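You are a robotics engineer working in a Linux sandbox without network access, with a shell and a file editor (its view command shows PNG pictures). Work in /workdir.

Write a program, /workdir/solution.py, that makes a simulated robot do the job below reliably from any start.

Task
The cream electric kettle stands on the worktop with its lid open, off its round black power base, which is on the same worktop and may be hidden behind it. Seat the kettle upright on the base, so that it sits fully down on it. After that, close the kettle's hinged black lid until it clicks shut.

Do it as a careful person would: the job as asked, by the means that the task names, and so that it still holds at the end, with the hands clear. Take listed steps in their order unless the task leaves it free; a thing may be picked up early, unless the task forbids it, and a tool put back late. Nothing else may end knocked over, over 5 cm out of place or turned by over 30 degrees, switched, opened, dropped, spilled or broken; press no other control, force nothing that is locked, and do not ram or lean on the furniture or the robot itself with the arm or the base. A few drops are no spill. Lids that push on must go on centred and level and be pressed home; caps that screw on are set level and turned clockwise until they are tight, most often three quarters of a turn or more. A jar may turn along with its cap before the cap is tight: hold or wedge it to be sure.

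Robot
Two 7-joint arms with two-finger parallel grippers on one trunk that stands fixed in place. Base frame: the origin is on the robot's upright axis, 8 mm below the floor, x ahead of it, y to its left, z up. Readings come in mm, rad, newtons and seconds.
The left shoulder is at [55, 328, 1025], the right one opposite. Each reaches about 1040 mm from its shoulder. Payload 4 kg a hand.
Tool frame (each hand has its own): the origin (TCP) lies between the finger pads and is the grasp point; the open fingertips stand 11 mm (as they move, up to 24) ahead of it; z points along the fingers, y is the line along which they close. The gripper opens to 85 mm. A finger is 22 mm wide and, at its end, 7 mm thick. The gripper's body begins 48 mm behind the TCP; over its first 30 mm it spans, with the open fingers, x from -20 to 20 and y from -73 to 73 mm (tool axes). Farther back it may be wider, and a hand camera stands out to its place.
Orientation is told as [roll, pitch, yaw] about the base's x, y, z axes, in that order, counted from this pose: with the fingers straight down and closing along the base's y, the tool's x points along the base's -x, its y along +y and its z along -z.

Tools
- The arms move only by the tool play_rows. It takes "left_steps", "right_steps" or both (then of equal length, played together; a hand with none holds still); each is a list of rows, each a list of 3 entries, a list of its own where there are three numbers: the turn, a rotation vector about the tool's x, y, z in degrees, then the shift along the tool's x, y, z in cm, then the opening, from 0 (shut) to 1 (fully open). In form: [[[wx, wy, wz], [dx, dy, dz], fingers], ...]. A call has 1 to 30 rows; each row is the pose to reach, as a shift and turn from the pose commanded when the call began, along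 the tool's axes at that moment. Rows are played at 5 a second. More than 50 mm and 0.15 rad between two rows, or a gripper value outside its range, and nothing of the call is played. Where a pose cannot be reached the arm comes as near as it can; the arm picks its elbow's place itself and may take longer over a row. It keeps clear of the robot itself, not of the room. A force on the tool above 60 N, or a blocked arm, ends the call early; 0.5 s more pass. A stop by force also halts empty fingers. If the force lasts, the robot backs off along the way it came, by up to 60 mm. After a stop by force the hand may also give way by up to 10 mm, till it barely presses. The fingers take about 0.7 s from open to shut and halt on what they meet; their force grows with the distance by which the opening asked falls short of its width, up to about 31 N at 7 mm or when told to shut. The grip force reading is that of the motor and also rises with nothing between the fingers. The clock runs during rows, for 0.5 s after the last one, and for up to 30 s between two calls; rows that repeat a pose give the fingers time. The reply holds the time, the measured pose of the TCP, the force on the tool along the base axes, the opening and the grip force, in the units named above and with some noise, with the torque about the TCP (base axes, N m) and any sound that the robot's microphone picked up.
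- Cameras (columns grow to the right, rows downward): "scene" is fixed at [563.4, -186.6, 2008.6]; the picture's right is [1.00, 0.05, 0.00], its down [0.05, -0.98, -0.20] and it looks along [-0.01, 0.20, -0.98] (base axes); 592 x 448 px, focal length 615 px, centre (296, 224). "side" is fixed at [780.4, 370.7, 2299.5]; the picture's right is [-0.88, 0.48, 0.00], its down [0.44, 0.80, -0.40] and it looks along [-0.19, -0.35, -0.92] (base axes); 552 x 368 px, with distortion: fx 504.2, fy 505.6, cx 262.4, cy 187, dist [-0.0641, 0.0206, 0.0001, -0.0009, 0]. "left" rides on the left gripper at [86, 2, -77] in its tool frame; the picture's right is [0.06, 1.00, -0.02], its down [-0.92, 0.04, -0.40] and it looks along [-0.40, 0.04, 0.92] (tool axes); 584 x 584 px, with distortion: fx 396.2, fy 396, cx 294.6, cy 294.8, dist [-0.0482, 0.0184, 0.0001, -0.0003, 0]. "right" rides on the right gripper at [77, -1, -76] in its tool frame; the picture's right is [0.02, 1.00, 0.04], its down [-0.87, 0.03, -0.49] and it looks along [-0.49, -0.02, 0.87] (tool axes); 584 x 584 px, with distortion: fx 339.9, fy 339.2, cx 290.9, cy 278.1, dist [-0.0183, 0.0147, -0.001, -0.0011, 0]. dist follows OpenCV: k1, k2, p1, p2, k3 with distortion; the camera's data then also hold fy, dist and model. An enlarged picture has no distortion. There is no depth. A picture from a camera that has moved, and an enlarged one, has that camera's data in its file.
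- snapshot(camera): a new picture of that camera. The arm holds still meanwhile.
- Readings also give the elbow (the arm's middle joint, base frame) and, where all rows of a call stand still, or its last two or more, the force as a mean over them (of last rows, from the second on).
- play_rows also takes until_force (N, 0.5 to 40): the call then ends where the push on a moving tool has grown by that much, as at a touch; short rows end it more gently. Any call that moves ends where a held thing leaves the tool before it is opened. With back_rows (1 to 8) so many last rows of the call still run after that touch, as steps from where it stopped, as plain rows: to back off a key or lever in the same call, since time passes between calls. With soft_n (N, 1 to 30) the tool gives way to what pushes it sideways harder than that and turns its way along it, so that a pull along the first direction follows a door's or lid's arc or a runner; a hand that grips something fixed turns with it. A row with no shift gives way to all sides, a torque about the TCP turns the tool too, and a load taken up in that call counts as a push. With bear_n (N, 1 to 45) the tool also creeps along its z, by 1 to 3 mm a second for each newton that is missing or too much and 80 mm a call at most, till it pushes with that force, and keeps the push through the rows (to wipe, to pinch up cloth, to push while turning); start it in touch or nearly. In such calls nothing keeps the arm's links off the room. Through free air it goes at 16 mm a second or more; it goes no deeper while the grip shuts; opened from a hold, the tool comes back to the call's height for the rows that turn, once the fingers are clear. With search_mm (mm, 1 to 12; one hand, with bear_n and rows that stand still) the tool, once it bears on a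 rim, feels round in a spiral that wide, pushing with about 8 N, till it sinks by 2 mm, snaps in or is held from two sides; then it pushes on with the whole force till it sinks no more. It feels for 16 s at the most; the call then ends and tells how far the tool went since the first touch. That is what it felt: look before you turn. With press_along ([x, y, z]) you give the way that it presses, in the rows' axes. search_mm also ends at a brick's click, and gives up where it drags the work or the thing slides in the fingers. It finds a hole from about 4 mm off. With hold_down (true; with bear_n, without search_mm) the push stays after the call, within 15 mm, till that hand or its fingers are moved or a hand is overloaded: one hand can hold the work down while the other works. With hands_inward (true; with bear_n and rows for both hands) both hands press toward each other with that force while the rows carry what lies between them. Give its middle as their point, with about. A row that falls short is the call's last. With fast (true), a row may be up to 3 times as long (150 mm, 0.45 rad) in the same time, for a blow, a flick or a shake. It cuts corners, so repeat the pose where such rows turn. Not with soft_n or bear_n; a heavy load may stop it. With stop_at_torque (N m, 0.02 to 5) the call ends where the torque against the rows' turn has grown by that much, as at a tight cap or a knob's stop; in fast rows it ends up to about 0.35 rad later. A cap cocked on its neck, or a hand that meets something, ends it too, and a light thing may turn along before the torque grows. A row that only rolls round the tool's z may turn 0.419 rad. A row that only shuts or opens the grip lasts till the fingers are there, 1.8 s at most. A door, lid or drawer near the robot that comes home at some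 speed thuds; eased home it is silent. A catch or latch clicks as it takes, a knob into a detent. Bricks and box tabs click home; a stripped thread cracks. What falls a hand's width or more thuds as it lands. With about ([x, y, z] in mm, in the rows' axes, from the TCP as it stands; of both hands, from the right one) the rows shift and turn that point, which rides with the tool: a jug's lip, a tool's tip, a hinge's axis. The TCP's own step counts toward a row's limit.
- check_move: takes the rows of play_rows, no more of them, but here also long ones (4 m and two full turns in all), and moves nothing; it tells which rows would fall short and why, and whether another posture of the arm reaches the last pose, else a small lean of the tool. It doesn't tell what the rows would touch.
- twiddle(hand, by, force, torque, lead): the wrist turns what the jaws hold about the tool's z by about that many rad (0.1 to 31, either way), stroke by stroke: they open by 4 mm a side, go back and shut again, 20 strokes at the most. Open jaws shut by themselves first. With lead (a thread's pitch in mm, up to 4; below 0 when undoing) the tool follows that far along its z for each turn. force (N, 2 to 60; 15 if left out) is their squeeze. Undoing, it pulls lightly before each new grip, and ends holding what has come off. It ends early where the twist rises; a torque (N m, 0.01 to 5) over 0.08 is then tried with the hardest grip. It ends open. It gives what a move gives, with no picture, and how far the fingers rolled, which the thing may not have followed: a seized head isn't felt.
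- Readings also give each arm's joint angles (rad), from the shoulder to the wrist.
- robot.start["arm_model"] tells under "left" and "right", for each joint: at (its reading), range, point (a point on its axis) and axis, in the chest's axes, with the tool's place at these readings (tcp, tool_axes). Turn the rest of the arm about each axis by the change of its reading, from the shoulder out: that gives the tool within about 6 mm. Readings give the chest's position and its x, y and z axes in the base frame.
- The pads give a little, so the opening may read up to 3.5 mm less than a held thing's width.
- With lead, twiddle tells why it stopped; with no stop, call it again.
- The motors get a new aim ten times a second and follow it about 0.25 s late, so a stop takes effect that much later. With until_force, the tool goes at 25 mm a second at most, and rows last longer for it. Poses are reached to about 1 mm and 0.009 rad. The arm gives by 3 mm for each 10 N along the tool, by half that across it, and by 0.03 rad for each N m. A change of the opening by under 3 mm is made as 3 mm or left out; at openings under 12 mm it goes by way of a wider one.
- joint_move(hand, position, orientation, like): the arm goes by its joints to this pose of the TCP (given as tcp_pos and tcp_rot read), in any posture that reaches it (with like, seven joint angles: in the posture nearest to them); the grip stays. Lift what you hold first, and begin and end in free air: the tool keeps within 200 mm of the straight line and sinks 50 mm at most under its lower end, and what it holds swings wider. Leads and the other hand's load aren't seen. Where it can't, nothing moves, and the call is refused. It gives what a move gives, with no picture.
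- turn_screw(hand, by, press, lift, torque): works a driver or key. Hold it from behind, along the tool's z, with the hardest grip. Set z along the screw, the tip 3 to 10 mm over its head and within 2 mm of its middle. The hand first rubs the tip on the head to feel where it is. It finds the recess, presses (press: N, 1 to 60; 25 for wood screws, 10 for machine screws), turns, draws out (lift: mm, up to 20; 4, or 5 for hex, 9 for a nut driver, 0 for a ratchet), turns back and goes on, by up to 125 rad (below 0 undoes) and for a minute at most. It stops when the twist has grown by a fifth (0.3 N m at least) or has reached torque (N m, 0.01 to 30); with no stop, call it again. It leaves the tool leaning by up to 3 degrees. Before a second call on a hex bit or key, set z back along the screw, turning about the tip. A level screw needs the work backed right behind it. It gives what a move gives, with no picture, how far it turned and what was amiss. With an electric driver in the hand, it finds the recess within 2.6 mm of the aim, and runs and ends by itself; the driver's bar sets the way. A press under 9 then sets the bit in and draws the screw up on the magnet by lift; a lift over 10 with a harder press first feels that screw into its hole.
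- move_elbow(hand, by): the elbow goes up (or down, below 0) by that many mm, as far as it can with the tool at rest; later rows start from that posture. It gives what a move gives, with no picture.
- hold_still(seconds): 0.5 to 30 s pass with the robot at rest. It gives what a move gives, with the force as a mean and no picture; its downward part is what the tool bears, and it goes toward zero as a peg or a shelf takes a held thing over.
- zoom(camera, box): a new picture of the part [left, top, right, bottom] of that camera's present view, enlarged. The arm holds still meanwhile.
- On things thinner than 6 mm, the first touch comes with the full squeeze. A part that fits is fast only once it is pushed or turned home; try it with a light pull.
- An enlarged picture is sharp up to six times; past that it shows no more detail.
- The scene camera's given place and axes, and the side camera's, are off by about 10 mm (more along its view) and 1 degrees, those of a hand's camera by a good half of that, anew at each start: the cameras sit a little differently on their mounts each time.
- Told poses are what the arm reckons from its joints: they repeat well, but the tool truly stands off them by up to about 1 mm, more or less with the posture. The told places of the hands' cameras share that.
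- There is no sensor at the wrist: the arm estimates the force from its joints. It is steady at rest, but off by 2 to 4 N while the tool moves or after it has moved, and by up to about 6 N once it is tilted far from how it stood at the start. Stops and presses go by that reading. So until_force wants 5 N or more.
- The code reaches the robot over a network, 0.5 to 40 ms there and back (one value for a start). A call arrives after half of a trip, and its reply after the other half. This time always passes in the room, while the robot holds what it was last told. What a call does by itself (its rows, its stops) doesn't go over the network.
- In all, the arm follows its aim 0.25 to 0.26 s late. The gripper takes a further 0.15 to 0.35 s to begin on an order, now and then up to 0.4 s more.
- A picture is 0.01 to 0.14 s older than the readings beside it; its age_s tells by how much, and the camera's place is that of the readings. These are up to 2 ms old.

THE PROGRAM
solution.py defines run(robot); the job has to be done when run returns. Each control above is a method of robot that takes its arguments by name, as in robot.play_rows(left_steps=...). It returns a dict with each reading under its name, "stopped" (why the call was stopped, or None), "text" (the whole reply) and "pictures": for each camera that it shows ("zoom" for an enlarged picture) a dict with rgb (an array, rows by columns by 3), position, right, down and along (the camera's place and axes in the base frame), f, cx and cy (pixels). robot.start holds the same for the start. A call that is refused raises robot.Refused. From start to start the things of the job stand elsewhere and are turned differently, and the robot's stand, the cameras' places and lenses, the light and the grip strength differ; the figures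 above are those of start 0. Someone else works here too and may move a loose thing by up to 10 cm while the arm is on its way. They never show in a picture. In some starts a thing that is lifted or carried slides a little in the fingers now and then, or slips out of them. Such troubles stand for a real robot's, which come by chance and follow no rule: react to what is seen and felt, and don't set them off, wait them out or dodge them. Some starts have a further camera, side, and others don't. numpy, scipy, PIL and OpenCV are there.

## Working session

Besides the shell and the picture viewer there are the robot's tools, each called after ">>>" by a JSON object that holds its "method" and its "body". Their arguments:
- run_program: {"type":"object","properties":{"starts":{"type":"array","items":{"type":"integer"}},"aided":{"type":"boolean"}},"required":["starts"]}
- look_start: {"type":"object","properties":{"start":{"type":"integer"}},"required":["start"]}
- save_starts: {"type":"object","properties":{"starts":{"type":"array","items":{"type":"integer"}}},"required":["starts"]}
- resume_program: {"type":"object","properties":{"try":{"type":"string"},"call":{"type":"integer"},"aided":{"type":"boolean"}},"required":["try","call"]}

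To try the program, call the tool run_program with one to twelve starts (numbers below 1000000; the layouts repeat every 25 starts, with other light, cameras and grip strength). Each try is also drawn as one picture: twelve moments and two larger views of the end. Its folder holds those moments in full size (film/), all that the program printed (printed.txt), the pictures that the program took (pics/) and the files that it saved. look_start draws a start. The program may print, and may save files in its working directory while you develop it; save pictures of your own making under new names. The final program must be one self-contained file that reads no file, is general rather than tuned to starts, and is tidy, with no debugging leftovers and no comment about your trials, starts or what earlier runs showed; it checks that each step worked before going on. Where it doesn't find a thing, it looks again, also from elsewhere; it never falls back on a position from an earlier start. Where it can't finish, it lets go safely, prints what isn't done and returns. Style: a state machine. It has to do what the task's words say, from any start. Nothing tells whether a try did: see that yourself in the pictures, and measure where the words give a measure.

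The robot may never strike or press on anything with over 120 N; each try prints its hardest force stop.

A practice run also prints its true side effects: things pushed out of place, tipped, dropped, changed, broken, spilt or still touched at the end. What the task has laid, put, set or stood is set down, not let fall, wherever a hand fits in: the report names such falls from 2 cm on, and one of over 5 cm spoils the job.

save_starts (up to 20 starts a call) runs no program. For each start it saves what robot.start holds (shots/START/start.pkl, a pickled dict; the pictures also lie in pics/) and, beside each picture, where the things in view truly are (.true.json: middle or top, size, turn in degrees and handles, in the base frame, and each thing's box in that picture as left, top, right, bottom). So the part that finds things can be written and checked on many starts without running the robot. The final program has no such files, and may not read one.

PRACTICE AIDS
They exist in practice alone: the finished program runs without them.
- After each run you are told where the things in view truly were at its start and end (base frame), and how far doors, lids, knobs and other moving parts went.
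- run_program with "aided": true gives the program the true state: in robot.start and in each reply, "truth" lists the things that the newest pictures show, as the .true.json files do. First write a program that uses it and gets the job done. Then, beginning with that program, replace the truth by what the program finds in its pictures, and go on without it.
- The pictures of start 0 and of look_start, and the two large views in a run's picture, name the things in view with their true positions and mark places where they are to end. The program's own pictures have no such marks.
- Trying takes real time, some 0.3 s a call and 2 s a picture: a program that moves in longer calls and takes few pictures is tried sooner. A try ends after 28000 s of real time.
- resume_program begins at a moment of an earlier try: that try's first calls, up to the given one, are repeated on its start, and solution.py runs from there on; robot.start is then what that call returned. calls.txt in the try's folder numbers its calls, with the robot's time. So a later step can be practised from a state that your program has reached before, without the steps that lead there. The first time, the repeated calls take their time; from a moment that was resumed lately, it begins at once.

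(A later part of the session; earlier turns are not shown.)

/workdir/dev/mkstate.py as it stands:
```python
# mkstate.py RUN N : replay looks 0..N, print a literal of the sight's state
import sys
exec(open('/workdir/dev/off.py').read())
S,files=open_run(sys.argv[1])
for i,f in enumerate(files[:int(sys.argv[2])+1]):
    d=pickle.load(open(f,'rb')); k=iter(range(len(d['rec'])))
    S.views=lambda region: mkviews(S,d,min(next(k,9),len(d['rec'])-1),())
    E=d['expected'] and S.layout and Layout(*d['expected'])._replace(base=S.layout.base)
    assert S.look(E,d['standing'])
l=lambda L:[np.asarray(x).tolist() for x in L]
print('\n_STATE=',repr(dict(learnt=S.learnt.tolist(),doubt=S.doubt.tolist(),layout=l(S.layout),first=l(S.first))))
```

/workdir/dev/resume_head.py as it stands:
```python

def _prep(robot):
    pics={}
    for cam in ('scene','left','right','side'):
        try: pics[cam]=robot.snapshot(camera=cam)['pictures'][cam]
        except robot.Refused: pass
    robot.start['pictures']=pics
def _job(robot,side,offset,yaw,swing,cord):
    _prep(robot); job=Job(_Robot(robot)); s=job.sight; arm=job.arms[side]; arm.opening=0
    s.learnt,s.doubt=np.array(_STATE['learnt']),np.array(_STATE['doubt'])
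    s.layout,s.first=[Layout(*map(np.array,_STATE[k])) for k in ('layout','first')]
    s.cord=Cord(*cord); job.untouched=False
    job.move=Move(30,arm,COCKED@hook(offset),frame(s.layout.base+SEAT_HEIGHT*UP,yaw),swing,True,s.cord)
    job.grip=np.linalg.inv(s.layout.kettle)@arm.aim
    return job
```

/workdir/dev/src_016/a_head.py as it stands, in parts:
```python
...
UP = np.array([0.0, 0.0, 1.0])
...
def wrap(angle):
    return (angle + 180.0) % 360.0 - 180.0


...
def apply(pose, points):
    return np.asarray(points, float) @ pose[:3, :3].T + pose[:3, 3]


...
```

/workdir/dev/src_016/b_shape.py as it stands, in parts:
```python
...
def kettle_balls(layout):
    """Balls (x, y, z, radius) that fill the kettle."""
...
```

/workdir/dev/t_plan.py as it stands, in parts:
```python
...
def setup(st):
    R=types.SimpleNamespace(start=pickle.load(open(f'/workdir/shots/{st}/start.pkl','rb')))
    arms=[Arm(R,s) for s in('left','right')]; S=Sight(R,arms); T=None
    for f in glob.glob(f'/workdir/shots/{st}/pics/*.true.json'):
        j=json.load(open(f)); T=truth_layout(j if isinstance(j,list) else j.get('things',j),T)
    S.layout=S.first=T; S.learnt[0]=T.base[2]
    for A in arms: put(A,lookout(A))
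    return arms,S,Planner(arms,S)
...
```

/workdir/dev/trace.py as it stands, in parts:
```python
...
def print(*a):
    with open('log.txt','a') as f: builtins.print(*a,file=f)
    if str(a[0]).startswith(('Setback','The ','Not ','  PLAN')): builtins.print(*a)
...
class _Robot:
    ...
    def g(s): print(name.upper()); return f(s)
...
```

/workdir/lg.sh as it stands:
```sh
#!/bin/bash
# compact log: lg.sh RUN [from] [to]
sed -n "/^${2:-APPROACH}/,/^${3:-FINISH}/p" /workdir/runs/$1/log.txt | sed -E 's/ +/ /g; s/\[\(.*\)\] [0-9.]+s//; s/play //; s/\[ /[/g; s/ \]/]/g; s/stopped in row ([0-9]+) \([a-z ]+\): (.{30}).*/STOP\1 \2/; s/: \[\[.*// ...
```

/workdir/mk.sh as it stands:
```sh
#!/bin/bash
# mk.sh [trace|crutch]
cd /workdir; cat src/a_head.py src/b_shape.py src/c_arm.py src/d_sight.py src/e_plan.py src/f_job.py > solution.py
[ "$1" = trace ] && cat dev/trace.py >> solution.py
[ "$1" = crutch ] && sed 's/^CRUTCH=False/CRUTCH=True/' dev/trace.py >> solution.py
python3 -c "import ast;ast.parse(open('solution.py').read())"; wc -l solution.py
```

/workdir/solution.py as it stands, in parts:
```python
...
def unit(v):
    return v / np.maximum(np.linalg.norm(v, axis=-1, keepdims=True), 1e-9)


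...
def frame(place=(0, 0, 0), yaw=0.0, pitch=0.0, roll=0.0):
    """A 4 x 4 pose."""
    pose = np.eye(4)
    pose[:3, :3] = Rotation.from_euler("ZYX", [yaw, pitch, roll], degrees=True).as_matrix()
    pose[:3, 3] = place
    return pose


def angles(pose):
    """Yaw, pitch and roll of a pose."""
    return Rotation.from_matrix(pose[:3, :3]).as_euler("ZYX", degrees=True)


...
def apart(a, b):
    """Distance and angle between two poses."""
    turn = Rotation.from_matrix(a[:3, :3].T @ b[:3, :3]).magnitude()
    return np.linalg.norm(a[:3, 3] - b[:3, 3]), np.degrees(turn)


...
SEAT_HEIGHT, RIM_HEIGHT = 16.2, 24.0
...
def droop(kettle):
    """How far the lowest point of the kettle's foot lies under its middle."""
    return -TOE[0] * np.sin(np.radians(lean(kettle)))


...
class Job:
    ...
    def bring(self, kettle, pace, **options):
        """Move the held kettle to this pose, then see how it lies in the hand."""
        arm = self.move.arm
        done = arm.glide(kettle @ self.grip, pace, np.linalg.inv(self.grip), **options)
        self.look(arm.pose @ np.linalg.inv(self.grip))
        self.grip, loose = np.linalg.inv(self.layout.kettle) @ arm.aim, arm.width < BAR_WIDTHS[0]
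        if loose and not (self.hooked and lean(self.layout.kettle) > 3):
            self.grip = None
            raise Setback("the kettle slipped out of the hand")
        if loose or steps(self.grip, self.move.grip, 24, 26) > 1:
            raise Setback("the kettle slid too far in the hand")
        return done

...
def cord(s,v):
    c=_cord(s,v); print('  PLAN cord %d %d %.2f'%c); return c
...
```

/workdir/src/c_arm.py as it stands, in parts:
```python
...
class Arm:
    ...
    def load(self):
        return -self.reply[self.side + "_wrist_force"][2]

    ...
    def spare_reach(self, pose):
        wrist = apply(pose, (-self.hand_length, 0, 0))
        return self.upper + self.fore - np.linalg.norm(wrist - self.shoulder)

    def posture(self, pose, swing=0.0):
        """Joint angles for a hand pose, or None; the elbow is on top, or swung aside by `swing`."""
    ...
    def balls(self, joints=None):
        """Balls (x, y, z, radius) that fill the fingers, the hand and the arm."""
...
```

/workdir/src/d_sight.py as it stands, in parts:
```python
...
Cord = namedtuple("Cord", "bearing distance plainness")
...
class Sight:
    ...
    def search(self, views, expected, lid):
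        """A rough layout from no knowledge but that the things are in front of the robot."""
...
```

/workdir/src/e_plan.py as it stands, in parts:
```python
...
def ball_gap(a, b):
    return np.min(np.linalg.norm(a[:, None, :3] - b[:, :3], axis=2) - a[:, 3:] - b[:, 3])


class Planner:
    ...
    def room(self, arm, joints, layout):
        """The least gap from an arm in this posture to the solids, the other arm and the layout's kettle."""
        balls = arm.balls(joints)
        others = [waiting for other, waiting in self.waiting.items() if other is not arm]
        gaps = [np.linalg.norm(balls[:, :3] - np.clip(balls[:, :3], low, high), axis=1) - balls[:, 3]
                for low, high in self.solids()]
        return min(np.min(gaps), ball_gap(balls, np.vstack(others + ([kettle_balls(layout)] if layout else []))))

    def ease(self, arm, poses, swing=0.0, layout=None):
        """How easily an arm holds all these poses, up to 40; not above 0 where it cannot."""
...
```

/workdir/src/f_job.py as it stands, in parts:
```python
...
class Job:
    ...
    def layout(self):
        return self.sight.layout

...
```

```bash
cd /workdir && export OMP_NUM_THREADS=1; python3 - <<'E'
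import glob,json,pickle,re,numpy as np
seen={}
for st in range(25):
    for f in glob.glob(f'shots/{st}/pics/*.true.json'):
        j=json.load(open(f)); j=j if isinstance(j,list) else j.get('things',j)
        for x in j: seen.setdefault(st,{}).setdefault(x['name']+('T' if 'top' in x else ''),x)
for r in sorted(glob.glob('runs/01[3-9]*')+glob.glob('runs/021*')):
    st=int(re.search(r'start(\d+)',r).group(1))%25
    for f in sorted(glob.glob(r+'/look*.pkl'))[::2]:
        if 'soap dispenser' in seen[st] and 'kettle base plug' in seen[st]: break
        try: d=pickle.load(open(f,'rb'))
        except Exception: continue
        for rec in d['rec']:
            for c,p,t in rec['shots']:
                for x in t or []: seen[st].setdefault(x['name']+('T' if 'top' in x else ''),x)
for st in range(25):
    T=seen[st]; b=np.array(T['kettle baseT']['top']); g=lambda n,k='centre':(np.array(T[n][k])-b)[:2] if n in T else None
    print(st,b[:2],T['kettle baseT']['yaw'],'soap',g('soap dispenser'),T.get('soap dispenser',{}).get('size'),'plug',g('kettle base plug'),'door',g('towel warmer door','pivot'),'sponge',g('sponge'))
print(set(sum([list(v) for v in seen.values()],[])))
E
```

```text
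0 [841. -25.] -2.0 soap [110. 253.] [80.0, 51.0, 140.0] plug [220. 116.] door [-193. -194.] sponge [-244.  246.]
1 [ 828. -154.] -7.0 soap [165. 205.] [78.0, 50.0, 137.0] plug [230.  97.] door [-208. -177.] sponge [-251.  262.]
2 [943.  23.] -59.0 soap [ -4. 215.] [72.0, 46.0, 127.0] plug [107. 126.] door [-270. -227.] sponge [-426.  194.]
3 [ 978. -108.] 71.0 soap [ 46. 212.] [77.0, 49.0, 135.0] plug [126. 116.] door [-311. -160.] sponge [-356.  280.]
4 [846. -22.] 1.0 soap [125. 195.] [78.0, 50.0, 136.0] plug [215. 125.] door [-184. -203.] sponge [-305.  193.]
5 [870.  13.] 0.0 soap [105. 195.] [83.0, 53.0, 145.0] plug [217. 122.] door [-188. -199.] sponge [-306.  221.]
6 [869.  56.] 4.0 soap [ 51. 226.] [79.0, 51.0, 139.0] plug [207. 139.] door [-171. -213.] sponge [-264.  174.]
7 [865. -79.] -3.0 soap [ 95. 223.] [84.0, 54.0, 148.0] plug [224. 110.] door [-198. -189.] sponge [-289.  224.]
8 [850. -46.] -4.0 soap [182. 187.] [78.0, 50.0, 137.0] plug [225. 106.] door [-201. -187.] sponge [-251.  228.]
9 [911. -56.] -79.0 soap [ 85. 228.] [84.0, 54.0, 147.0] plug [190. 124.] door [-214. -198.] sponge [-350.  205.]
10 [871. -14.] -1.0 soap [104. 190.] [73.0, 47.0, 128.0] plug [218. 120.] door [-189. -198.] sponge [-226.  228.]
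11 [853. -27.] -2.0 soap [135. 182.] [73.0, 47.0, 129.0] plug [221. 116.] door [-193. -195.] sponge [-287.  215.]
12 [914.  51.] 56.0 soap [ 65. 213.] [78.0, 50.0, 137.0] plug [169. 115.] door [-229. -214.] sponge [-366.  238.]
13 [891.  67.] -172.0 soap [ 96. 184.] [80.0, 51.0, 140.0] plug [168. 121.] door [-221. -220.] sponge [-368.  198.]
14 [942. -93.] 76.0 soap None None plug None door [-306. -163.] sponge [-404.  226.]
15 [896. -47.] 179.0 soap [ 94. 267.] [73.0, 47.0, 128.0] plug [212. 127.] door [-212. -169.] sponge [-244.  243.]
16 [ 956. -119.] 16.0 soap None None plug None door [-320. -172.] sponge [-408.  280.]
17 [900.  84.] 165.0 soap [ 30. 219.] [77.0, 49.0, 135.0] plug [164. 135.] door [-204. -228.] sponge [-357.  210.]
18 [898. -24.] 154.0 soap [ 84. 193.] [83.0, 54.0, 147.0] plug [187. 101.] door [-231. -202.] sponge [-247.  233.]
19 [831. 103.] 6.0 soap None None plug None door [-166. -218.] sponge [-247.  191.]
20 [893.  82.] 19.0 soap None None plug None door [-212. -231.] sponge [-365.  145.]
21 [868.  51.] 6.0 soap None None plug None door [-166. -218.] sponge [-306.  179.]
22 [903. 111.] -63.0 soap None None plug None door [-208. -233.] sponge [-324.  136.]
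23 [ 833. -145.] -7.0 soap None None plug None door [-209. -177.] sponge [-252.  263.]
24 [879. -80.] -2.0 soap None None plug None door [-194. -193.] sponge [-222.  225.]
{'dish cloth', 'kettle base plug', 'kettle base cord', 'towel warmer door', 'towel warmer switch', 'kettle base', 'soap dispenser', 'top right counter drawer', 'kettle lid', 'soap dispenser pump', 'towel warmer cord', 'kettle baseT', 'sponge', 'kettle switch', 'kettle', 'towel warmer plug'}
```

```bash
cd /workdir && export OMP_NUM_THREADS=1; cat > dev/exp4.py <<'E'

def run(robot):
    job=self=_job(robot,1,70,123,-30,(120,24,.5)); L,R=job.arms
    print('gap')
    (first, kettle, _), bearing = self.layout, self.move.cord.bearing
    yaw, place = angles(self.move.goal)[0], kettle[:2, 3]
    height=first[2]+RIM_HEIGHT+2; free=R.load
    try:
      for n in range(12):
        dipped = frame((*place, height), bearing, 3.5) @ frame(yaw=yaw - bearing)
        self.bring(dipped, 3, until_force=16)
        base, kettle, _ = self.layout
        off = base[:2] - kettle[:2, 3]
        print('  off',off,'%.1f'%np.hypot(*off),'z %.1f'%(kettle[2,3]-first[2]),'N %.1f'%(free-R.load),'slid',np.round(apart(self.grip,self.move.grip),1))
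        if np.hypot(*off) < 4 or np.linalg.norm(base - first) > 35: break
        place = kettle[:2, 3] + min(np.hypot(*off), 15.0 if np.hypot(*off)>45 else 8) * unit(off)
        height=kettle[2,3]-np.clip(0.4*(10-(free-R.load)),-2,4)
    except Setback as e: print('Setback',e)
E
./mk.sh trace; cat dev/state15.py dev/resume_head.py dev/exp4.py >> solution.py; sed -i 's/self.move.grip, 24, 26/self.move.grip, 24, 36/' solution.py
```

```text
1336 solution.py
```

>>> {"method": "resume_program", "body": {"try": "021_start15", "call": 158, "aided": true}}

```text
start 15: the program ran to its end; ended at 282 s after 59 calls; force stops 0; side effects: kettle is still touched; picture: runs/028_start15/film.png
truly, at the start (base frame, mm): kettle middle [684.0, 9.0, 1003.0], turned 13.0 degrees; kettle base top [896.0, -47.0, 922.0], turned 179.0 degrees; kettle lid middle [705.0, 14.0, 1162.0], turned to 82.0 degrees (shut 0.0, open 82.0); towel warmer door middle [685.0, -426.0, 1104.0], turned to 0.0 degrees (shut 0.0, open 110.0); sponge middle [652.0, 196.0, 922.0]
truly, at the end (base frame, mm): kettle middle [872.0, 1.0, 1022.0], turned 124.0 degrees; kettle base top [877.0, -6.0, 922.0], turned 163.0 degrees; kettle lid middle [853.0, 28.0, 1178.0], turned to 81.9 degrees (shut 0.0, open 82.0); kettle base cord middle [940.0, 51.0, 966.0]; kettle switch middle [942.0, 70.0, 945.0], turned to 0.0 degrees (shut 0.0, open 14.0); kettle base middle [877.0, -6.0, 917.0], turned 73.0 degrees; soap dispenser pump middle [986.0, 229.0, 1053.0], slid to -0.0 (shut 0.0, open 12.0); soap dispenser middle [990.0, 220.0, 969.0], turned -67.0 degrees; kettle base plug middle [1108.0, 80.0, 1055.0], turned -94.0 degrees; sponge middle [652.0, 196.0, 922.0];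 towel warmer plug middle [1092.0, -170.0, 1055.0], turned -94.0 degrees; towel warmer cord middle [1035.0, -191.0, 934.0]
truly, parts that move: kettle lid turns from 0 (shut) to 82 (open) degrees: 82 at the start, 81.8 to 82 on the way, 81.9 at the end; towel warmer door turns from 0 (shut) to 110 (open) degrees: 0 at the start, 0 to 0 on the way, 0 at the end; kettle switch turns from 0 (shut) to 14 (open) degrees: 0 at the start, 0 to 0 on the way, 0 at the end; soap dispenser pump slides from 0 (shut) to 12 (open) mm: -0 at the start, -0 to -0 on the way, -0 at the end
```

```bash
cd /workdir && R=$(ls runs | tail -1); echo $R; W=220 ./lg.sh $R gap
```

```text
028_start15
gap
 right 259.4 [869.1, -18.4, 1104.6] F [1.3, 0.5, -8.5] w 27.6 32.4 [0.8 1. 0.7 1.4 -0.2 -0.7 1.3] 
 look 0 True x1  ERR base [2. 0. 0.7] ket [4.6 -5.9 -0.1] yaw -0.6 lean 3.1/4 lid 84.8/81.8 byaw 89.0 [896. -47.]
 off [-30.7 56.4] 64.2 z 23.8 N 1.0 slid [4.5 4.3]
 right 262.7 [860.5, -5.6, 1100.7] F [0.4, 0.4, -8.4] w 27.6 32.7 [0.8 1. 0.7 1.4 -0.2 -0.7 1.3] 
 look 1 True x1  ERR base [1.7 0.1 0.6] ket [5.7 -7.2 0.1] yaw -1.1 lean 3.9/5 lid 84.1/81.9 byaw 89.0 [896. -47.]
 off [-25.6 44.4] 51.3 z 21.1 N 1.1 slid [5. 4.7]
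 right 265.3 [854.9, 7.0, 1097.7] F [2.0, 0.0, -7.1] w 26.4 32.8 [0.9 1. 0.7 1.4 -0.2 -0.7 1.3] 
 look 2 True x1  ERR base [2.1 -0. 0.5] ket [7.4 -11.5 1.7] yaw -0.9 lean 6.4/7 lid 83.6/81.9 byaw 88.0 [896. -46.]
 off [-22.9 39.6] 45.8 z 22.7 N 2.4 slid [5.4 7.4]
 right 267.8 [852.3, 12.3, 1099.0] F [4.3, 0.9, -8.3] w 26.0 32.9 [0.9 1. 0.7 1.4 -0.2 -0.7 1.3] 
 look 3 True x1  ERR base [1.8 -0.7 0.5] ket [6.9 -7.8 1.] yaw -0.8 lean 4.7/5 lid 83.2/81.9 byaw 86.0 [897. -43.]
 off [-17.3 31.5] 35.9 z 21.0 N 1.2 slid [5.6 8.8]
 right 269.8 [851.9, 16.9, 1099.3] F [2.9, 1.6, -6.2] w 26.0 32.6 [0.9 1. 0.7 1.4 -0.2 -0.7 1.3] 
 look 4 True x1  ERR base [1.6 -0.8 0.4] ket [6.5 -6.6 1.5] yaw 0.0 lean 4.0/5 lid 83.1/81.9 byaw 84.0 [896. -39.]
 off [-16. 29.2] 33.3 z 20.4 N 3.3 slid [5.4 9.2]
 right 271.7 [848.6, 22.5, 1099.1] F [2.4, 0.3, -1.8] w 26.0 32.5 [0.9 1. 0.7 1.4 -0.2 -0.7 1.3] 
 look 5 True x1  ERR base [2.1 -0. 0.4] ket [6.2 -7.3 2.3] yaw 0.0 lean 4.3/5 lid 82.8/81.9 byaw 83.0 [893. -35.]
 off [-16.3 28.7] 33.0 z 21.3 N 7.7 slid [5.6 10.1]
 right 273.6 [847.5, 27.0, 1099.2] F [3.9, -1.6, 0.2] w 25.6 33.0 [0.9 1. 0.7 1.4 -0.2 -0.6 1.3] 
 look 6 True x1  ERR base [1.6 -0.6 0.4] ket [5.8 -7.4 2.4] yaw -0.1 lean 4.2/5 lid 82.9/81.9 byaw 82.0 [891. -31.]
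 off [-16.3 28.2] 32.6 z 21.3 N 9.7 slid [6.8 10.8]
 right 275.6 [844.7, 32.1, 1099.3] F [4.6, -2.3, -1.1] w 25.6 32.5 [0.9 1. 0.7 1.4 -0.2 -0.6 1.3] 
 look 7 True x1  ERR base [1.9 -0.8 0.4] ket [5.2 -7. 1.8] yaw -0.2 lean 3.7/4 lid 82.9/81.9 byaw 80.0 [887. -25.]
 off [-16.5 27.6] 32.2 z 20.8 N 8.4 slid [6.8 11.]
 right 277.5 [840.6, 38.7, 1099.4] F [3.2, -0.7, -0.9] w 25.6 33.3 [0.9 1. 0.7 1.4 -0.2 -0.6 1.3] 
 look 8 True x1  ERR base [2.3 -1. 0.4] ket [4.6 -6.9 1.8] yaw -0.7 lean 3.5/4 lid 83.1/81.9 byaw 78.0 [883. -19.]
 off [-16. 26.1] 30.6 z 20.8 N 8.6 slid [6.6 10.9]
 right 279.6 [836.7, 45.3, 1099.4] F [6.0, -1.4, -0.1] w 25.6 33.0 [0.9 1. 0.7 1.4 -0.3 -0.6 1.3] 
 look 9 True x1  ERR base [1.4 -1. 0.5] ket [5.3 -6.6 2.] yaw -0.4 lean 3.6/4 lid 83.1/81.9 byaw 76.0 [881. -13.]
 off [-15.1 26.] 30.1 z 21.0 N 9.4 slid [7.5 11.1]
 right 281.6 [833.1, 52.9, 1099.4] F [7.0, -0.7, 0.6] w 25.6 32.5 [0.9 1. 0.7 1.4 -0.3 -0.6 1.3] 
 look 10 True x1  ERR base [1.7 -0.8 0.5] ket [4.5 -6.7 2.3] yaw -0.9 lean 3.5/4 lid 83.1/81.9 byaw 73.0 [877. -6.]
 off [-15.4 25.] 29.3 z 21.3 N 10.1 slid [6.8 11.1]
```

```bash
cd /workdir && export OMP_NUM_THREADS=1; cat > dev/t_swiv.py <<'E'
__name__='x'
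exec(open('/workdir/dev/t_plan.py').read())
def strokes(base,c):
    side=np.sign(wrap(c.bearing-25)); root=apply(frame(base,c.bearing+side*np.degrees(np.arccos(c.distance/78))),(78,0,0))
    turn=frame(root,-side*24)@frame(-root)
    for b in (-30,-15,0,15):
        spot=apply(frame(base,c.bearing+side*b),(92,0,14)); goal=apply(turn,spot); way=unit(goal-spot)
        for yaw in range(-75,76,15):
            for pitch in (28,36,45):
              for roll in (0,):
                if abs(wrap(yaw+180-c.bearing-side*b))<50:
                    yield (b,yaw,pitch,roll),[frame(p,yaw,pitch,roll)@frame((-24,0,0)) for p in (spot-12*way+45*UP,spot-12*way,goal)]
for st in map(int,sys.argv[1:]):
  for c in (Cord(120,24,.5),Cord(300,24,.5)):
    arms,S,P=setup(st)
    out=[]
    for A in arms:
        A.reply[A.side+'_grip_width']=0
        out+=[(round(float(P.ease(A,s,layout=S.layout))),A.side,k) for k,s in strokes(S.layout.base,c)]
    print(st,c[:2],sorted(out,reverse=True)[:4],flush=True)
E
python3 dev/t_swiv.py 15 13 17 18 2 3 9 12 14 16 20 22
```

```text
15 (120, 24) [(0, 'right', (15, 0, 45, 0)), (0, 'right', (15, 0, 36, 0)), (0, 'right', (15, 0, 28, 0)), (0, 'right', (15, -15, 45, 0))]
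15 (300, 24) [(0, 'right', (15, 75, 45, 0)), (0, 'right', (15, 75, 36, 0)), (0, 'right', (15, 75, 28, 0)), (0, 'right', (15, 60, 45, 0))]
13 (120, 24) [(36, 'left', (15, -45, 45, 0)), (32, 'left', (0, -30, 45, 0)), (17, 'left', (-15, -30, 45, 0)), (14, 'left', (15, -60, 45, 0))]
13 (300, 24) [(0, 'right', (15, 75, 45, 0)), (0, 'right', (15, 75, 36, 0)), (0, 'right', (15, 75, 28, 0)), (0, 'right', (15, 60, 45, 0))]
17 (120, 24) [(36, 'left', (15, -45, 45, 0)), (32, 'left', (0, -30, 45, 0)), (17, 'left', (-15, -30, 45, 0)), (14, 'left', (15, -60, 45, 0))]
17 (300, 24) [(0, 'right', (15, 75, 45, 0)), (0, 'right', (15, 75, 36, 0)), (0, 'right', (15, 75, 28, 0)), (0, 'right', (15, 60, 45, 0))]
18 (120, 24) [(35, 'left', (15, -45, 45, 0)), (32, 'left', (0, -30, 45, 0)), (17, 'left', (-15, -30, 45, 0)), (14, 'left', (15, -60, 45, 0))]
18 (300, 24) [(0, 'right', (15, 75, 45, 0)), (0, 'right', (15, 75, 36, 0)), (0, 'right', (15, 75, 28, 0)), (0, 'right', (15, 60, 45, 0))]
2 (120, 24) [(29, 'left', (15, -30, 45, 0)), (29, 'left', (0, -30, 45, 0)), (22, 'left', (15, -45, 45, 0)), (10, 'left', (-15, -30, 36, 0))]
2 (300, 24) [(0, 'right', (15, 75, 45, 0)), (0, 'right', (15, 75, 36, 0)), (0, 'right', (15, 75, 28, 0)), (0, 'right', (15, 60, 45, 0))]
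3 (120, 24) [(1, 'left', (-15, -30, 28, 0)), (0, 'right', (15, 0, 45, 0)), (0, 'right', (15, 0, 36, 0)), (0, 'right', (15, 0, 28, 0))]
3 (300, 24) [(0, 'right', (15, 75, 45, 0)), (0, 'right', (15, 75, 36, 0)), (0, 'right', (15, 75, 28, 0)), (0, 'right', (15, 60, 45, 0))]
9 (120, 24) [(36, 'left', (15, -45, 45, 0)), (16, 'left', (15, -30, 45, 0)), (15, 'left', (0, -30, 45, 0)), (10, 'left', (-15, -30, 45, 0))]
9 (300, 24) [(0, 'right', (15, 75, 45, 0)), (0, 'right', (15, 75, 36, 0)), (0, 'right', (15, 75, 28, 0)), (0, 'right', (15, 60, 45, 0))]
12 (120, 24) [(36, 'left', (15, -45, 45, 0)), (32, 'left', (0, -30, 45, 0)), (29, 'left', (15, -30, 45, 0)), (17, 'left', (-15, -30, 45, 0))]
12 (300, 24) [(0, 'right', (15, 75, 45, 0)), (0, 'right', (15, 75, 36, 0)), (0, 'right', (15, 75, 28, 0)), (0, 'right', (15, 60, 45, 0))]
14 (120, 24) [(10, 'left', (-15, -30, 36, 0)), (3, 'left', (15, -60, 28, 0)), (1, 'left', (15, -45, 45, 0)), (1, 'left', (-15, -30, 28, 0))]
14 (300, 24) [(0, 'right', (15, 75, 45, 0)), (0, 'right', (15, 75, 36, 0)), (0, 'right', (15, 75, 28, 0)), (0, 'right', (15, 60, 45, 0))]
16 (120, 24) [(6, 'left', (-15, -30, 36, 0)), (3, 'left', (15, -60, 28, 0)), (1, 'left', (-15, -30, 28, 0)), (0, 'right', (15, 0, 45, 0))]
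16 (300, 24) [(0, 'right', (15, 75, 45, 0)), (0, 'right', (15, 75, 36, 0)), (0, 'right', (15, 75, 28, 0)), (0, 'right', (15, 60, 45, 0))]
20 (120, 24) [(35, 'left', (15, -45, 45, 0)), (32, 'left', (0, -30, 45, 0)), (23, 'left', (15, -30, 45, 0)), (17, 'left', (-15, -30, 45, 0))]
20 (300, 24) [(0, 'right', (15, 75, 45, 0)), (0, 'right', (15, 75, 36, 0)), (0, 'right', (15, 75, 28, 0)), (0, 'right', (15, 60, 45, 0))]
22 (120, 24) [(36, 'left', (15, -45, 45, 0)), (32, 'left', (0, -30, 45, 0)), (29, 'left', (15, -30, 45, 0)), (17, 'left', (-15, -30, 45, 0))]
22 (300, 24) [(0, 'right', (15, 75, 45, 0)), (0, 'right', (15, 75, 36, 0)), (0, 'right', (15, 75, 28, 0)), (0, 'right', (15, 60, 45, 0))]
```

```bash
cd /workdir && export OMP_NUM_THREADS=1; cat > dev/t_swiv.py <<'E'
__name__='x'
exec(open('/workdir/dev/t_plan.py').read())
def strokes(base,c):
    side=np.sign(wrap(c.bearing-25)); root=apply(frame(base,c.bearing+side*np.degrees(np.arccos(c.distance/78))),(78,0,0))
    turn=frame(root,-side*24)@frame(-root)
    for b in (75,90,105,120):
        spot=apply(frame(base,b),(76,0,26)); goal=apply(turn,spot)
        for yaw in range(-70,1,10):
            for pitch in (30,40,50):
                    yield (b,yaw,pitch),[frame(p,yaw,pitch)@frame((-24,0,0)) for p in (spot+45*UP,spot,goal)]
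for st in map(int,sys.argv[1:]):
  for c in (Cord(120,24,.5),Cord(300,24,.5)):
    arms,S,P=setup(st)
    out=[]
    for A in arms[:1]:
        A.reply[A.side+'_grip_width']=0
        out+=[(round(float(P.ease(A,s,layout=S.layout))),A.side,k) for k,s in strokes(S.layout.base,c)]
    print(st,c[:2],sorted([o for o in out if o[0]],reverse=True)[:5],flush=True)
E
python3 dev/t_swiv.py 15 13 17 18 2 3 9 12 14 16 20 22
```

```text
15 (120, 24) []
15 (300, 24) []
13 (120, 24) [(39, 'left', (120, -30, 40)), (38, 'left', (120, -40, 50)), (37, 'left', (120, -40, 40)), (35, 'left', (105, -30, 30)), (34, 'left', (105, -30, 40))]
13 (300, 24) [(29, 'left', (120, -40, 40)), (29, 'left', (105, -30, 40)), (23, 'left', (120, -50, 40)), (23, 'left', (105, -30, 50)), (22, 'left', (120, -40, 50))]
17 (120, 24) [(40, 'left', (120, -30, 40)), (40, 'left', (120, -40, 50)), (37, 'left', (120, -30, 50)), (37, 'left', (120, -40, 40)), (35, 'left', (105, -30, 30))]
17 (300, 24) [(23, 'left', (120, -50, 40)), (23, 'left', (105, -30, 50)), (20, 'left', (120, -50, 50)), (19, 'left', (105, -30, 40)), (18, 'left', (90, -20, 40))]
18 (120, 24) [(38, 'left', (120, -30, 40)), (37, 'left', (120, -40, 40)), (34, 'left', (105, -30, 40)), (28, 'left', (120, -40, 30)), (24, 'left', (105, -30, 30))]
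18 (300, 24) [(28, 'left', (120, -40, 40)), (28, 'left', (105, -30, 40)), (23, 'left', (120, -50, 40)), (17, 'left', (120, -50, 50)), (13, 'left', (120, -40, 50))]
2 (120, 24) [(40, 'left', (120, -30, 40)), (35, 'left', (105, -30, 30)), (28, 'left', (120, -40, 30)), (26, 'left', (120, -40, 40)), (25, 'left', (105, -30, 40))]
2 (300, 24) [(29, 'left', (120, -30, 40)), (29, 'left', (120, -40, 40)), (29, 'left', (105, -30, 40)), (20, 'left', (120, -50, 40)), (15, 'left', (120, -30, 50))]
3 (120, 24) [(2, 'left', (120, -30, 30)), (2, 'left', (120, -40, 30))]
3 (300, 24) [(2, 'left', (120, -30, 40)), (-21, 'left', (120, -50, 30)), (-22, 'left', (90, -30, 30)), (-23, 'left', (120, -30, 30)), (-23, 'left', (120, -40, 30))]
9 (120, 24) [(37, 'left', (120, -40, 40)), (31, 'left', (120, -30, 40)), (28, 'left', (120, -40, 30)), (25, 'left', (105, -30, 40)), (23, 'left', (120, -50, 40))]
9 (300, 24) [(29, 'left', (120, -40, 40)), (29, 'left', (105, -30, 40)), (24, 'left', (120, -40, 50)), (23, 'left', (120, -50, 40)), (19, 'left', (120, -30, 40))]
12 (120, 24) [(40, 'left', (120, -30, 40)), (37, 'left', (120, -40, 40)), (35, 'left', (105, -30, 30)), (34, 'left', (105, -30, 40)), (28, 'left', (120, -40, 30))]
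12 (300, 24) [(37, 'left', (120, -40, 50)), (30, 'left', (120, -30, 50)), (28, 'left', (120, -30, 40)), (28, 'left', (120, -40, 40)), (28, 'left', (105, -30, 40))]
14 (120, 24) [(28, 'left', (120, -40, 30)), (19, 'left', (105, -40, 30)), (17, 'left', (105, -30, 30)), (13, 'left', (120, -50, 30)), (7, 'left', (120, -30, 40))]
14 (300, 24) [(29, 'left', (120, -40, 40)), (16, 'left', (120, -30, 40)), (16, 'left', (105, -30, 40)), (9, 'left', (105, -40, 40)), (7, 'left', (120, -50, 40))]
16 (120, 24) [(28, 'left', (120, -40, 30)), (21, 'left', (105, -30, 30)), (10, 'left', (105, -40, 30)), (9, 'left', (105, -20, 30)), (5, 'left', (120, -50, 30))]
16 (300, 24) [(19, 'left', (120, -40, 40)), (4, 'left', (105, -40, 40)), (2, 'left', (105, -30, 40)), (1, 'left', (120, -30, 40)), (-21, 'left', (120, -50, 30))]
20 (120, 24) [(40, 'left', (120, -30, 40)), (40, 'left', (120, -40, 50)), (37, 'left', (120, -30, 50)), (37, 'left', (120, -40, 40)), (34, 'left', (105, -30, 40))]
20 (300, 24) [(28, 'left', (120, -40, 40)), (28, 'left', (105, -30, 40)), (25, 'left', (120, -40, 50)), (23, 'left', (120, -50, 40)), (23, 'left', (105, -30, 50))]
22 (120, 24) [(40, 'left', (120, -30, 50)), (40, 'left', (120, -30, 40)), (40, 'left', (120, -40, 50)), (37, 'left', (120, -40, 40)), (36, 'left', (105, -20, 40))]
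22 (300, 24) [(40, 'left', (120, -30, 50)), (40, 'left', (120, -40, 50)), (29, 'left', (120, -30, 40)), (29, 'left', (120, -40, 40)), (29, 'left', (105, -30, 40))]
```

```bash
cd /workdir && export OMP_NUM_THREADS=1; cat dev/off.py; python3 - <<'E'
__name__='x'
exec(open('/workdir/dev/t_plan.py').read())
for st in (15,17):
    arms,S,P=setup(st); print(S.layout); A=arms[0]; print(A.at,A.shoulder,A.upper,A.fore,A.hand_length)
    p=frame(apply(frame(S.layout.base,120),(76,0,26)),-40,40)@frame((-24,0,0)); print(A.spare_reach(p),A.posture(p),P.ease(A,[p],layout=S.layout))
E
```

```text
import pickle,types,json,glob,time,sys,warnings
for n in ('a_head','b_shape','c_arm','d_sight'): exec(compile(open('/workdir/src/%s.py'%n).read(),'/workdir/src/%s.py'%n,'exec'))
np.set_printoptions(precision=1,suppress=True,linewidth=200)
def truth_layout(tr,old=None):
    base,ket,lid=old if old else (None,None,None)
    for x in tr:
        if x['name']=='kettle':
            a=np.radians(x['yaw']); ket=frame(np.array([x['centre'][0],x['centre'][1],x['foot_top_z'][0]])-31.5*np.array([np.cos(a),np.sin(a),0]),x['yaw'])
        if x['name']=='kettle lid': lid=x['now']
        if x['name']=='kettle base' and 'top' in x: base=np.array(x['top'])-16.6*UP
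    return Layout(base,ket,lid)
def draw(S,last=None,out='/workdir/pics/m.png',s=1.5,cols=2):
    views,matches,layout=last or S.last; ims=[]; C=S.shapes.placed(layout)
    for v,(line,edge,found) in zip(views,matches):
        im=cv2.cvtColor(np.uint8(np.clip(v.light*220,0,255)),cv2.COLOR_GRAY2BGR); im=cv2.resize(im,None,fx=s,fy=s,interpolation=cv2.INTER_CUBIC)
        m=cv2.resize(v.clear,im.shape[1::-1],interpolation=0)==0; im[m,0]=np.minimum(im[m,0].astype(int)+50,255)
        at,far=v.project(spots(line,C)); miss=np.abs(np.sum((at-edge)*line.normal,1)*far/v.focal)
        for p,f,e,d in zip(at,found,miss,line.dark):
            c=((0,255,0) if d else (255,255,0)) if f and e<1.5 else ((0,0,255) if d else (255,0,255))
            cv2.circle(im,tuple(int(x) for x in np.rint((p+.5)*s-.5)),1,c,-1)
        ims.append(im)
    w=max(i.shape[1] for i in ims);h=max(i.shape[0] for i in ims); cols=min(cols,len(ims))
    W=np.zeros((h*((len(ims)+cols-1)//cols),w*cols,3),'uint8')
    for i,m in enumerate(ims): W[h*(i//cols):h*(i//cols)+m.shape[0],w*(i%cols):w*(i%cols)+m.shape[1]]=m
    cv2.imwrite(out,W)
def errs(L,T):
    return 'base %s ket %s yaw %.1f lean %.1f lid %.1f'%(L.base-T.base,L.kettle[:3,3]-T.kettle[:3,3],wrap(angles(L.kettle)[0]-angles(T.kettle)[0]),lean(L.kettle),L.lid-T.lid)
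def open_run(run):
    R=types.SimpleNamespace(start=pickle.load(open(f'/workdir/runs/{run}/start.pkl','rb')))
    return Sight(R,[Arm(R,s) for s in('left','right')]),sorted(glob.glob(f'/workdir/runs/{run}/look*.pkl'))
def mkviews(S,d,k=0,skip=()):
    r=d['rec'][k]
    return [View(c,p,S.error(S.learnt,c),d['balls'],r['middle']) for c,p,_ in r['shots'] if c not in skip]
Layout(base=array([896. , -47. , 905.4]), kettle=array([[  1. ,  -0.2,   0. , 653.3],
       [  0.2,   1. ,   0. ,   1.9],
       [  0. ,   0. ,   1. , 905. ],
       [  0. ,   0. ,   0. ,   1. ]]), lid=82.0)
[ 2.  -0.7  1.1  1.6  0.6  1.8  2.3] [  64.9  327.6 1024.8] 420.80144961727507 314.442713383535 309.50046849722213
108.81597372750582 [ 0.2  0.9  0.   1.1  2.3 -0.5 -2. ] -55.416418659563405
Layout(base=array([900. ,  84. , 909.4]), kettle=array([[  0.9,  -0.4,   0. , 619.5],
       [  0.4,   0.9,   0. ,  60.7],
       [  0. ,   0. ,   1. , 910. ],
       [  0. ,   0. ,   0. ,   1. ]]), lid=82.0)
[ 2.  -0.7  1.1  1.6  0.6  1.8  2.3] [  65.1  327.8 1024.9] 420.8044082468719 314.48418084221663 309.50008077543373
121.10921781890727 [ 0.   0.9  0.   1.2  2.1 -0.6 -1.8] 0.9755329286376266
```

```bash
cd /workdir && export OMP_NUM_THREADS=1; python3 - <<'E'
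__name__='x'
exec(open('/workdir/dev/t_plan.py').read())
arms,S,P=setup(15); A=arms[0]; A.reply['left_grip_width']=0; base=S.layout.base; c=Cord(120,24,1); K=kettle_balls(S.layout)
side=1; root=apply(frame(base,c.bearing+side*np.degrees(np.arccos(c.distance/78))),(78,0,0)); turn=frame(root,-side*24)@frame(-root)
out=[]
for b,yaw,pitch,roll in itertools.product((75,90,105,120,135),range(-70,-19,10),(22,28,35,45),(0,-35,35)):
    spot=apply(frame(base,b),(76,0,26)); goal=apply(turn,spot); g=[]
    for p in (spot+30*UP,spot,goal):
        pose=frame(p,yaw,pitch,roll)@frame((-24,0,0)); j=A.posture(pose)
        if j is None: break
        B=A.balls(j); g.append((ball_gap(B,K),P.room(A,j,None),A.spare_reach(pose)/2,P.ease(A,[pose],layout=S.layout)/2))
    else: out.append((*np.min(g,0),b,yaw,pitch,roll))
out.sort(key=lambda o:-min(o[:4]))
for o in out[:25]: print(np.round(o))
E
```

```text
[  1.  -1.  42.  -1. 105. -50.  22.   0.]
[ -2.   2.  17.  -2. 135. -70.  22.   0.]
[  1.  -2.  31.  -2. 120. -60.  22.   0.]
[ -1.  -3.  35.  -3. 105. -50.  28.   0.]
[ -3.   1.  26.  -3. 120. -60.  28.   0.]
[ -2.  -6.  25.  -6. 105. -50.  35.   0.]
[ -6.  -0.  18.  -6. 120. -60.  35.   0.]
[ -6.   2.  17.  -6. 105. -40.  45.   0.]
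[  1.  -7.  47.  -7.  90. -40.  22.   0.]
[ -7.   4.  13.  -7. 135. -70.  28.   0.]
[ -8.  -6.  57.  -8. 105. -40.  22. -35.]
[ -8.   0.   7.  -8. 105. -50.  45.  35.]
[  1.  -9.   7.  -9. 105. -50.  45.   0.]
[  1.  -9.  39.  -9.  90. -40.  28.   0.]
[ -9.  -3.  25.  -9. 105. -50.  35.  35.]
[-10.  -1.   7. -10.  90. -40.  45.  35.]
[-11.  -2.   7. -11. 135. -70.  35.   0.]
[-11.  -6.  18. -11.  75. -40.  35.  35.]
[ -6. -11.  16. -11. 120. -50.  45. -35.]
[ -5. -12.  49. -12. 105. -40.  28. -35.]
[-12.   8.  57. -12. 105. -40.  22.   0.]
[-12.  -9.  34. -12. 120. -50.  35. -35.]
[-13.  -7.  45. -13. 120. -50.  28. -35.]
[  3. -13.  28. -13.  90. -40.  35.   0.]
[ -5. -13.  15. -13.  90. -50.  35.  35.]
```

```bash
cd /workdir && export OMP_NUM_THREADS=1; python3 - <<'E'
__name__='x'
exec(open('/workdir/dev/t_plan.py').read())
arms,S,P=setup(15); A=arms[0]; A.reply['left_grip_width']=0; base=S.layout.base; c=Cord(120,24,1)
side=1; root=apply(frame(base,c.bearing+side*np.degrees(np.arccos(c.distance/78))),(78,0,0)); turn=frame(root,-side*24)@frame(-root)
for ky in (90,123,180):
  S.layout=S.layout._replace(kettle=frame(S.layout.kettle[:3,3],ky));  K=kettle_balls(S.layout); out=[]
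  for b,yaw,pitch,roll in itertools.product((90,105,120,135),range(-70,-19,10),(28,35,45),(0,)):
    spot=apply(frame(base,b),(76,0,26)); goal=apply(turn,spot); g=[]
    for p in (spot+30*UP,spot,goal):
        pose=frame(p,yaw,pitch,roll)@frame((-24,0,0)); j=A.posture(pose)
        if j is None: break
        B=A.balls(j); g.append((ball_gap(B,K),P.room(A,j,None),A.spare_reach(pose)/2,P.ease(A,[pose],layout=S.layout)/2))
    else: out.append((*np.min(g,0),b,yaw,pitch,roll))
  out.sort(key=lambda o:-min(o[:4])); print(ky)
  for o in out[:6]: print(np.round(o))
E
cat > dev/exp5.py <<'E'

def run(robot):
    job=self=_job(robot,1,70,123,-30,(120,24,.5)); L,R=job.arms
    print('gap')
    (first, kettle, _), c = self.layout, self.move.cord
    yaw = angles(self.move.goal)[0]; free=R.load
    root=apply(frame(first,c.bearing+np.degrees(np.arccos(c.distance/78))),(78,0,0))
    def heeled(height,turn,tilt=12,toward=255):
        return frame(root,-turn)@frame(first-root+height*UP,toward)@frame((78,0,0),pitch=tilt)@frame((-78,0,0),yaw+12-toward)
    def say():
        base,k,_=self.layout; print('  off',base[:2]-k[:2,3],'heel z %.1f'%(k[2,3]-first[2]-droop(k)),'N %.1f'%(free-R.load),'slid',np.round(apart(self.grip,self.move.grip),1))
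    try:
        for p in (heeled(34,0),heeled(19,0),heeled(15,0),heeled(15,8),heeled(15,16),heeled(15,24),heeled(15,28),heeled(34,28)):
            self.bring(p,4,until_force=16); say()
    except Setback as e: print('Setback',e)
E
./mk.sh trace; cat dev/state15.py dev/resume_head.py dev/exp5.py >> solution.py
```

```text
90
[ 28.  13.  27.  13. 135. -60.  35.   0.]
[ 11.  24.  25.  11. 135. -50.  45.   0.]
[ 29.  10.  35.  10. 135. -60.  28.   0.]
[ 30.   9.  16.   9. 120. -50.  45.   0.]
[ 27.   9.  34.   9. 120. -50.  35.   0.]
[ 33.  11.  11.   8. 135. -60.  45.   0.]
123
[ 23.  21.  43.  20. 135. -50.  35.   0.]
[ 28.  24.  25.  20. 135. -50.  45.   0.]
[ 20.  17.  47.  17. 120. -40.  35.   0.]
[ 19.  15.  54.  15. 135. -50.  28.   0.]
[ 32.  13.  27.  13. 135. -60.  35.   0.]
[ 12.  20.  26.  12. 120. -40.  45.   0.]
180
[ 21.  20.  26.  20. 120. -40.  45.   0.]
[ 23.  21.  43.  20. 135. -50.  35.   0.]
[ 19.  24.  25.  19. 135. -50.  45.   0.]
[ 23.  17.  47.  17. 120. -40.  35.   0.]
[ 19.  15.  54.  15. 135. -50.  28.   0.]
[ 32.  13.  27.  13. 135. -60.  35.   0.]
1336 solution.py
```

>>> {"method": "resume_program", "body": {"try": "021_start15", "call": 158, "aided": true}}

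```text
start 15: the program ran to its end; ended at 282 s after 44 calls; force stops 0; side effects: kettle is still touched; picture: runs/029_start15/film.png
truly, at the start (base frame, mm): kettle middle [684.0, 9.0, 1003.0], turned 13.0 degrees; kettle base top [896.0, -47.0, 922.0], turned 179.0 degrees; kettle lid middle [705.0, 14.0, 1162.0], turned to 82.0 degrees (shut 0.0, open 82.0); towel warmer door middle [685.0, -426.0, 1104.0], turned to 0.0 degrees (shut 0.0, open 110.0); sponge middle [652.0, 196.0, 922.0]
truly, at the end (base frame, mm): kettle middle [878.0, -61.0, 1046.0], turned 114.0 degrees; kettle base top [898.0, -47.0, 922.0], turned 177.0 degrees; kettle lid middle [832.0, -88.0, 1196.0], turned to 81.7 degrees (shut 0.0, open 82.0); kettle switch middle [973.0, 14.0, 1011.0], turned to 0.0 degrees (shut 0.0, open 14.0); kettle base cord middle [956.0, 11.0, 961.0]; kettle base middle [898.0, -47.0, 917.0], turned 87.0 degrees; towel warmer plug middle [1092.0, -170.0, 1055.0], turned -94.0 degrees; kettle base plug middle [1108.0, 80.0, 1055.0], turned -94.0 degrees; soap dispenser pump middle [986.0, 229.0, 1053.0], slid to -0.0 (shut 0.0, open 12.0); towel warmer cord middle [1035.0, -191.0, 934.0]; soap dispenser middle [990.0, 220.0, 969.0], turned -67.0 degrees; sponge middle [652.0, 196.0, 922.0]; dish cloth middle [841.0, -436.0, 1246.0], its own corners [[717.0, -291.0, 1247.0], [697.0, -551.0, 1247.0], [958.0, -575.0, 1246.0], [979.0, -315.0, 1248.0]], 100% lying open; towel warmer door middle [685.0, -426.0, 1104.0], turned to 0.0 degrees (shut 0.0, open 110.0)
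truly, parts that move: kettle lid turns from 0 (shut) to 82 (open) degrees: 82 at the start, 81.7 to 82 on the way, 81.7 at the end; towel warmer door turns from 0 (shut) to 110 (open) degrees: 0 at the start, 0 to 0 on the way, 0 at the end; kettle switch turns from 0 (shut) to 14 (open) degrees: 0 at the start, 0 to 0 on the way, 0 at the end; soap dispenser pump slides from 0 (shut) to 12 (open) mm: -0 at the start, -0 to -0 on the way, -0 at the end
Setback the kettle slid too far in the hand
```

```bash
cd /workdir && R=$(ls runs | tail -1); echo $R; W=220 ./lg.sh $R gap
```

```text
029_start15
gap
 right 261.9 [819.2, -23.3, 1139.0] F [0.6, 0.8, -10.0] w 26.4 32.4 [0.7 0.9 0.6 1.6 0.1 -1. 1.] 
 look 0 True x1  ERR base [2.7 -0.3 0.7] ket [11.5 13. 0.1] yaw 0.1 lean 9.7/10 lid 81.3/81.8 byaw 88.0 [896. -46.]
 off [-4.7 14.3] heel z 40.1 N -0.5 slid [3. 8.8]
 right 264.6 [818.5, -22.7, 1126.2] F [0.1, -0.2, -8.7] w 26.0 32.7 [0.7 0.9 0.5 1.6 0.1 -1.1 1.] 
 look 1 True x1  ERR base [2.2 -0.5 0.6] ket [6.3 18.6 -0.7] yaw -0.4 lean 11.9/12 lid 81.8/81.8 byaw 88.0 [896. -46.]
 off [2.3 1.8] heel z 20.3 N 0.8 slid [3.2 8.7]
 right 267.1 [819.3, -21.7, 1121.3] F [1.0, 0.7, -7.0] w 26.0 32.9 [0.7 0.9 0.5 1.6 0.1 -1.1 1.] 
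 look 2 True x1  ERR base [1.6 -1.1 0.5] ket [6.3 18.8 -1.1] yaw -0.4 lean 12.0/12 lid 82.2/81.8 byaw 88.0 [897. -45.]
 off [1.6 0.9] heel z 15.8 N 2.5 slid [3.3 8.7]
 right 269.9 [824.8, -20.3, 1121.2] F [1.0, 3.8, -3.9] w 26.0 32.9 [0.8 0.9 0.6 1.6 -0.2 -1. 1.1] 
 look 3 True x1  ERR base [1.6 -1.3 0.5] ket [8.6 18. -0.2] yaw -0.6 lean 12.2/12 lid 82.4/81.8 byaw 88.0 [897. -45.]
 off [0.2 8.3] heel z 15.5 N 5.6 slid [2.3 8.1]
 right 272.8 [829.3, -19.0, 1123.3] F [-0.2, 5.7, -0.8] w 26.0 32.6 [0.9 0.9 0.6 1.5 -0.4 -0.9 1.3] 
 look 4 True x1  ERR base [1.9 -0.7 0.6] ket [14.7 18.6 0.4] yaw -0.1 lean 14.0/14 lid 82.7/81.7 byaw 87.0 [897. -46.]
 off [-5.5 12.5] heel z 16.8 N 8.7 slid [3.9 7.6]
 right 275.8 [832.3, -19.3, 1125.2] F [-1.8, 10.6, 3.3] w 26.8 32.7 [1. 1. 0.7 1.4 -0.8 -0.7 1.5] 
 look 5 True x1  ERR base [0.9 -0.8 0.7] ket [14.5 19.8 -0.4] yaw -0.6 lean 14.9/15 lid 83.1/81.7 byaw 87.0 [898. -46.]
 off [-6.9 12.5] heel z 16.7 N 12.8 slid [9.9 11.1]
 right 279.2 [835.5, -21.0, 1126.0] F [-2.5, 14.8, 9.5] w 28.3 32.4 [1. 1. 0.7 1.2 -1.4 -0.7 2.1] 
 look 6 True x1  ERR base [2. -1. -0.2] ket [16.5 21.6 0.] yaw -0.4 lean 16.2/16 lid 83.2/81.7 byaw 86.0 [899. -46.]
 off [-6.8 13.] heel z 16.5 N 19.0 slid [17.4 20.8]
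 right 282.3 [839.0, -29.3, 1131.7] F [-2.0, 12.8, 2.9] w 29.6 32.6 [0.9 1.1 0.6 1. -1.7 -0.9 2.6] 
 look 7 True x1  ERR base [1.3 -0.4 0.9] ket [24.3 28.5 1.4] yaw -0.5 lean 22.3/22 lid 83.1/81.7 byaw 87.0 [898. -47.]
Setback the kettle slid too far in the hand
```

```bash
cd /workdir && export OMP_NUM_THREADS=1; grep -A6 "179.4 s" runs/021_start15/calls.txt | head -8; python3 dev/mkstate.py 021_start15 11 > dev/state15b.py; python3 - <<'E'
__name__='x'
exec(open('/workdir/dev/t_plan.py').read())
arms,S,P=setup(15); A=arms[0]; A.reply['left_grip_width']=0; base=S.layout.base; c=Cord(120,24,1)
side=1; root=apply(frame(base,c.bearing+side*np.degrees(np.arccos(c.distance/78))),(78,0,0)); turn=frame(root,-side*24)@frame(-root)
for ky in (90,):
  S.layout=S.layout._replace(kettle=frame(S.layout.kettle[:3,3],ky));  K=kettle_balls(S.layout); out=[]
  for b,yaw,pitch,roll in itertools.product((105,120,135,145),range(-70,-19,10),(28,35,45),(0,)):
    spot=apply(frame(base,b),(97,0,14)); goal=apply(turn,spot); g=[]; back=spot-8*unit(goal-spot)
    for p in (back+30*UP,back,goal):
        pose=frame(p,yaw,pitch,roll)@frame((-24,0,0)); j=A.posture(pose)
        if j is None: break
        B=A.balls(j); g.append((ball_gap(B,K),P.room(A,j,None),A.spare_reach(pose)/2,P.ease(A,[pose],layout=S.layout)/2))
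    else: out.append((*np.min(g,0),b,yaw,pitch,roll))
  out.sort(key=lambda o:-min(o[:4])); print(ky)
  for o in out[:16]: print(np.round(o))
E
```

```text
89 179.4 s play_rows
90 179.4 s zoom
91 179.5 s zoom
92 179.5 s zoom
93 179.6 s zoom
94 183.3 s play_rows
95 185.3 s joint_move
96 187.4 s joint_move
90
[ 13.   7.  19.   7. 145. -70.  35.   0.]
[ 13.   5.  26.   5. 145. -70.  28.   0.]
[ 14.  11.   8.   5. 145. -70.  45.   0.]
[ 16.   4.  18.   4. 135. -60.  45.   0.]
[  3.   2.  31.   2. 120. -40.  45.   0.]
[  2.  12.  32.   2. 135. -50.  45.   0.]
[  1.  19.  24.   1. 145. -60.  45.   0.]
[  1.   7.  40.   1. 145. -60.  35.   0.]
[ 17.   1.  33.   1. 135. -60.  35.   0.]
[ 16.   1.  41.   1. 135. -60.  28.   0.]
[ -0.   1.  48.  -0. 145. -60.  28.   0.]
[ -1.  -1.  50.  -1. 135. -50.  35.   0.]
[ -5.   3.  26.  -5. 105. -30.  45.   0.]
[ 27.  -6.  20.  -6. 120. -50.  45.   0.]
[ 27.  -6.  19.  -6. 105. -40.  45.   0.]
[ -7.   1.  51.  -7. 120. -40.  35.   0.]
```

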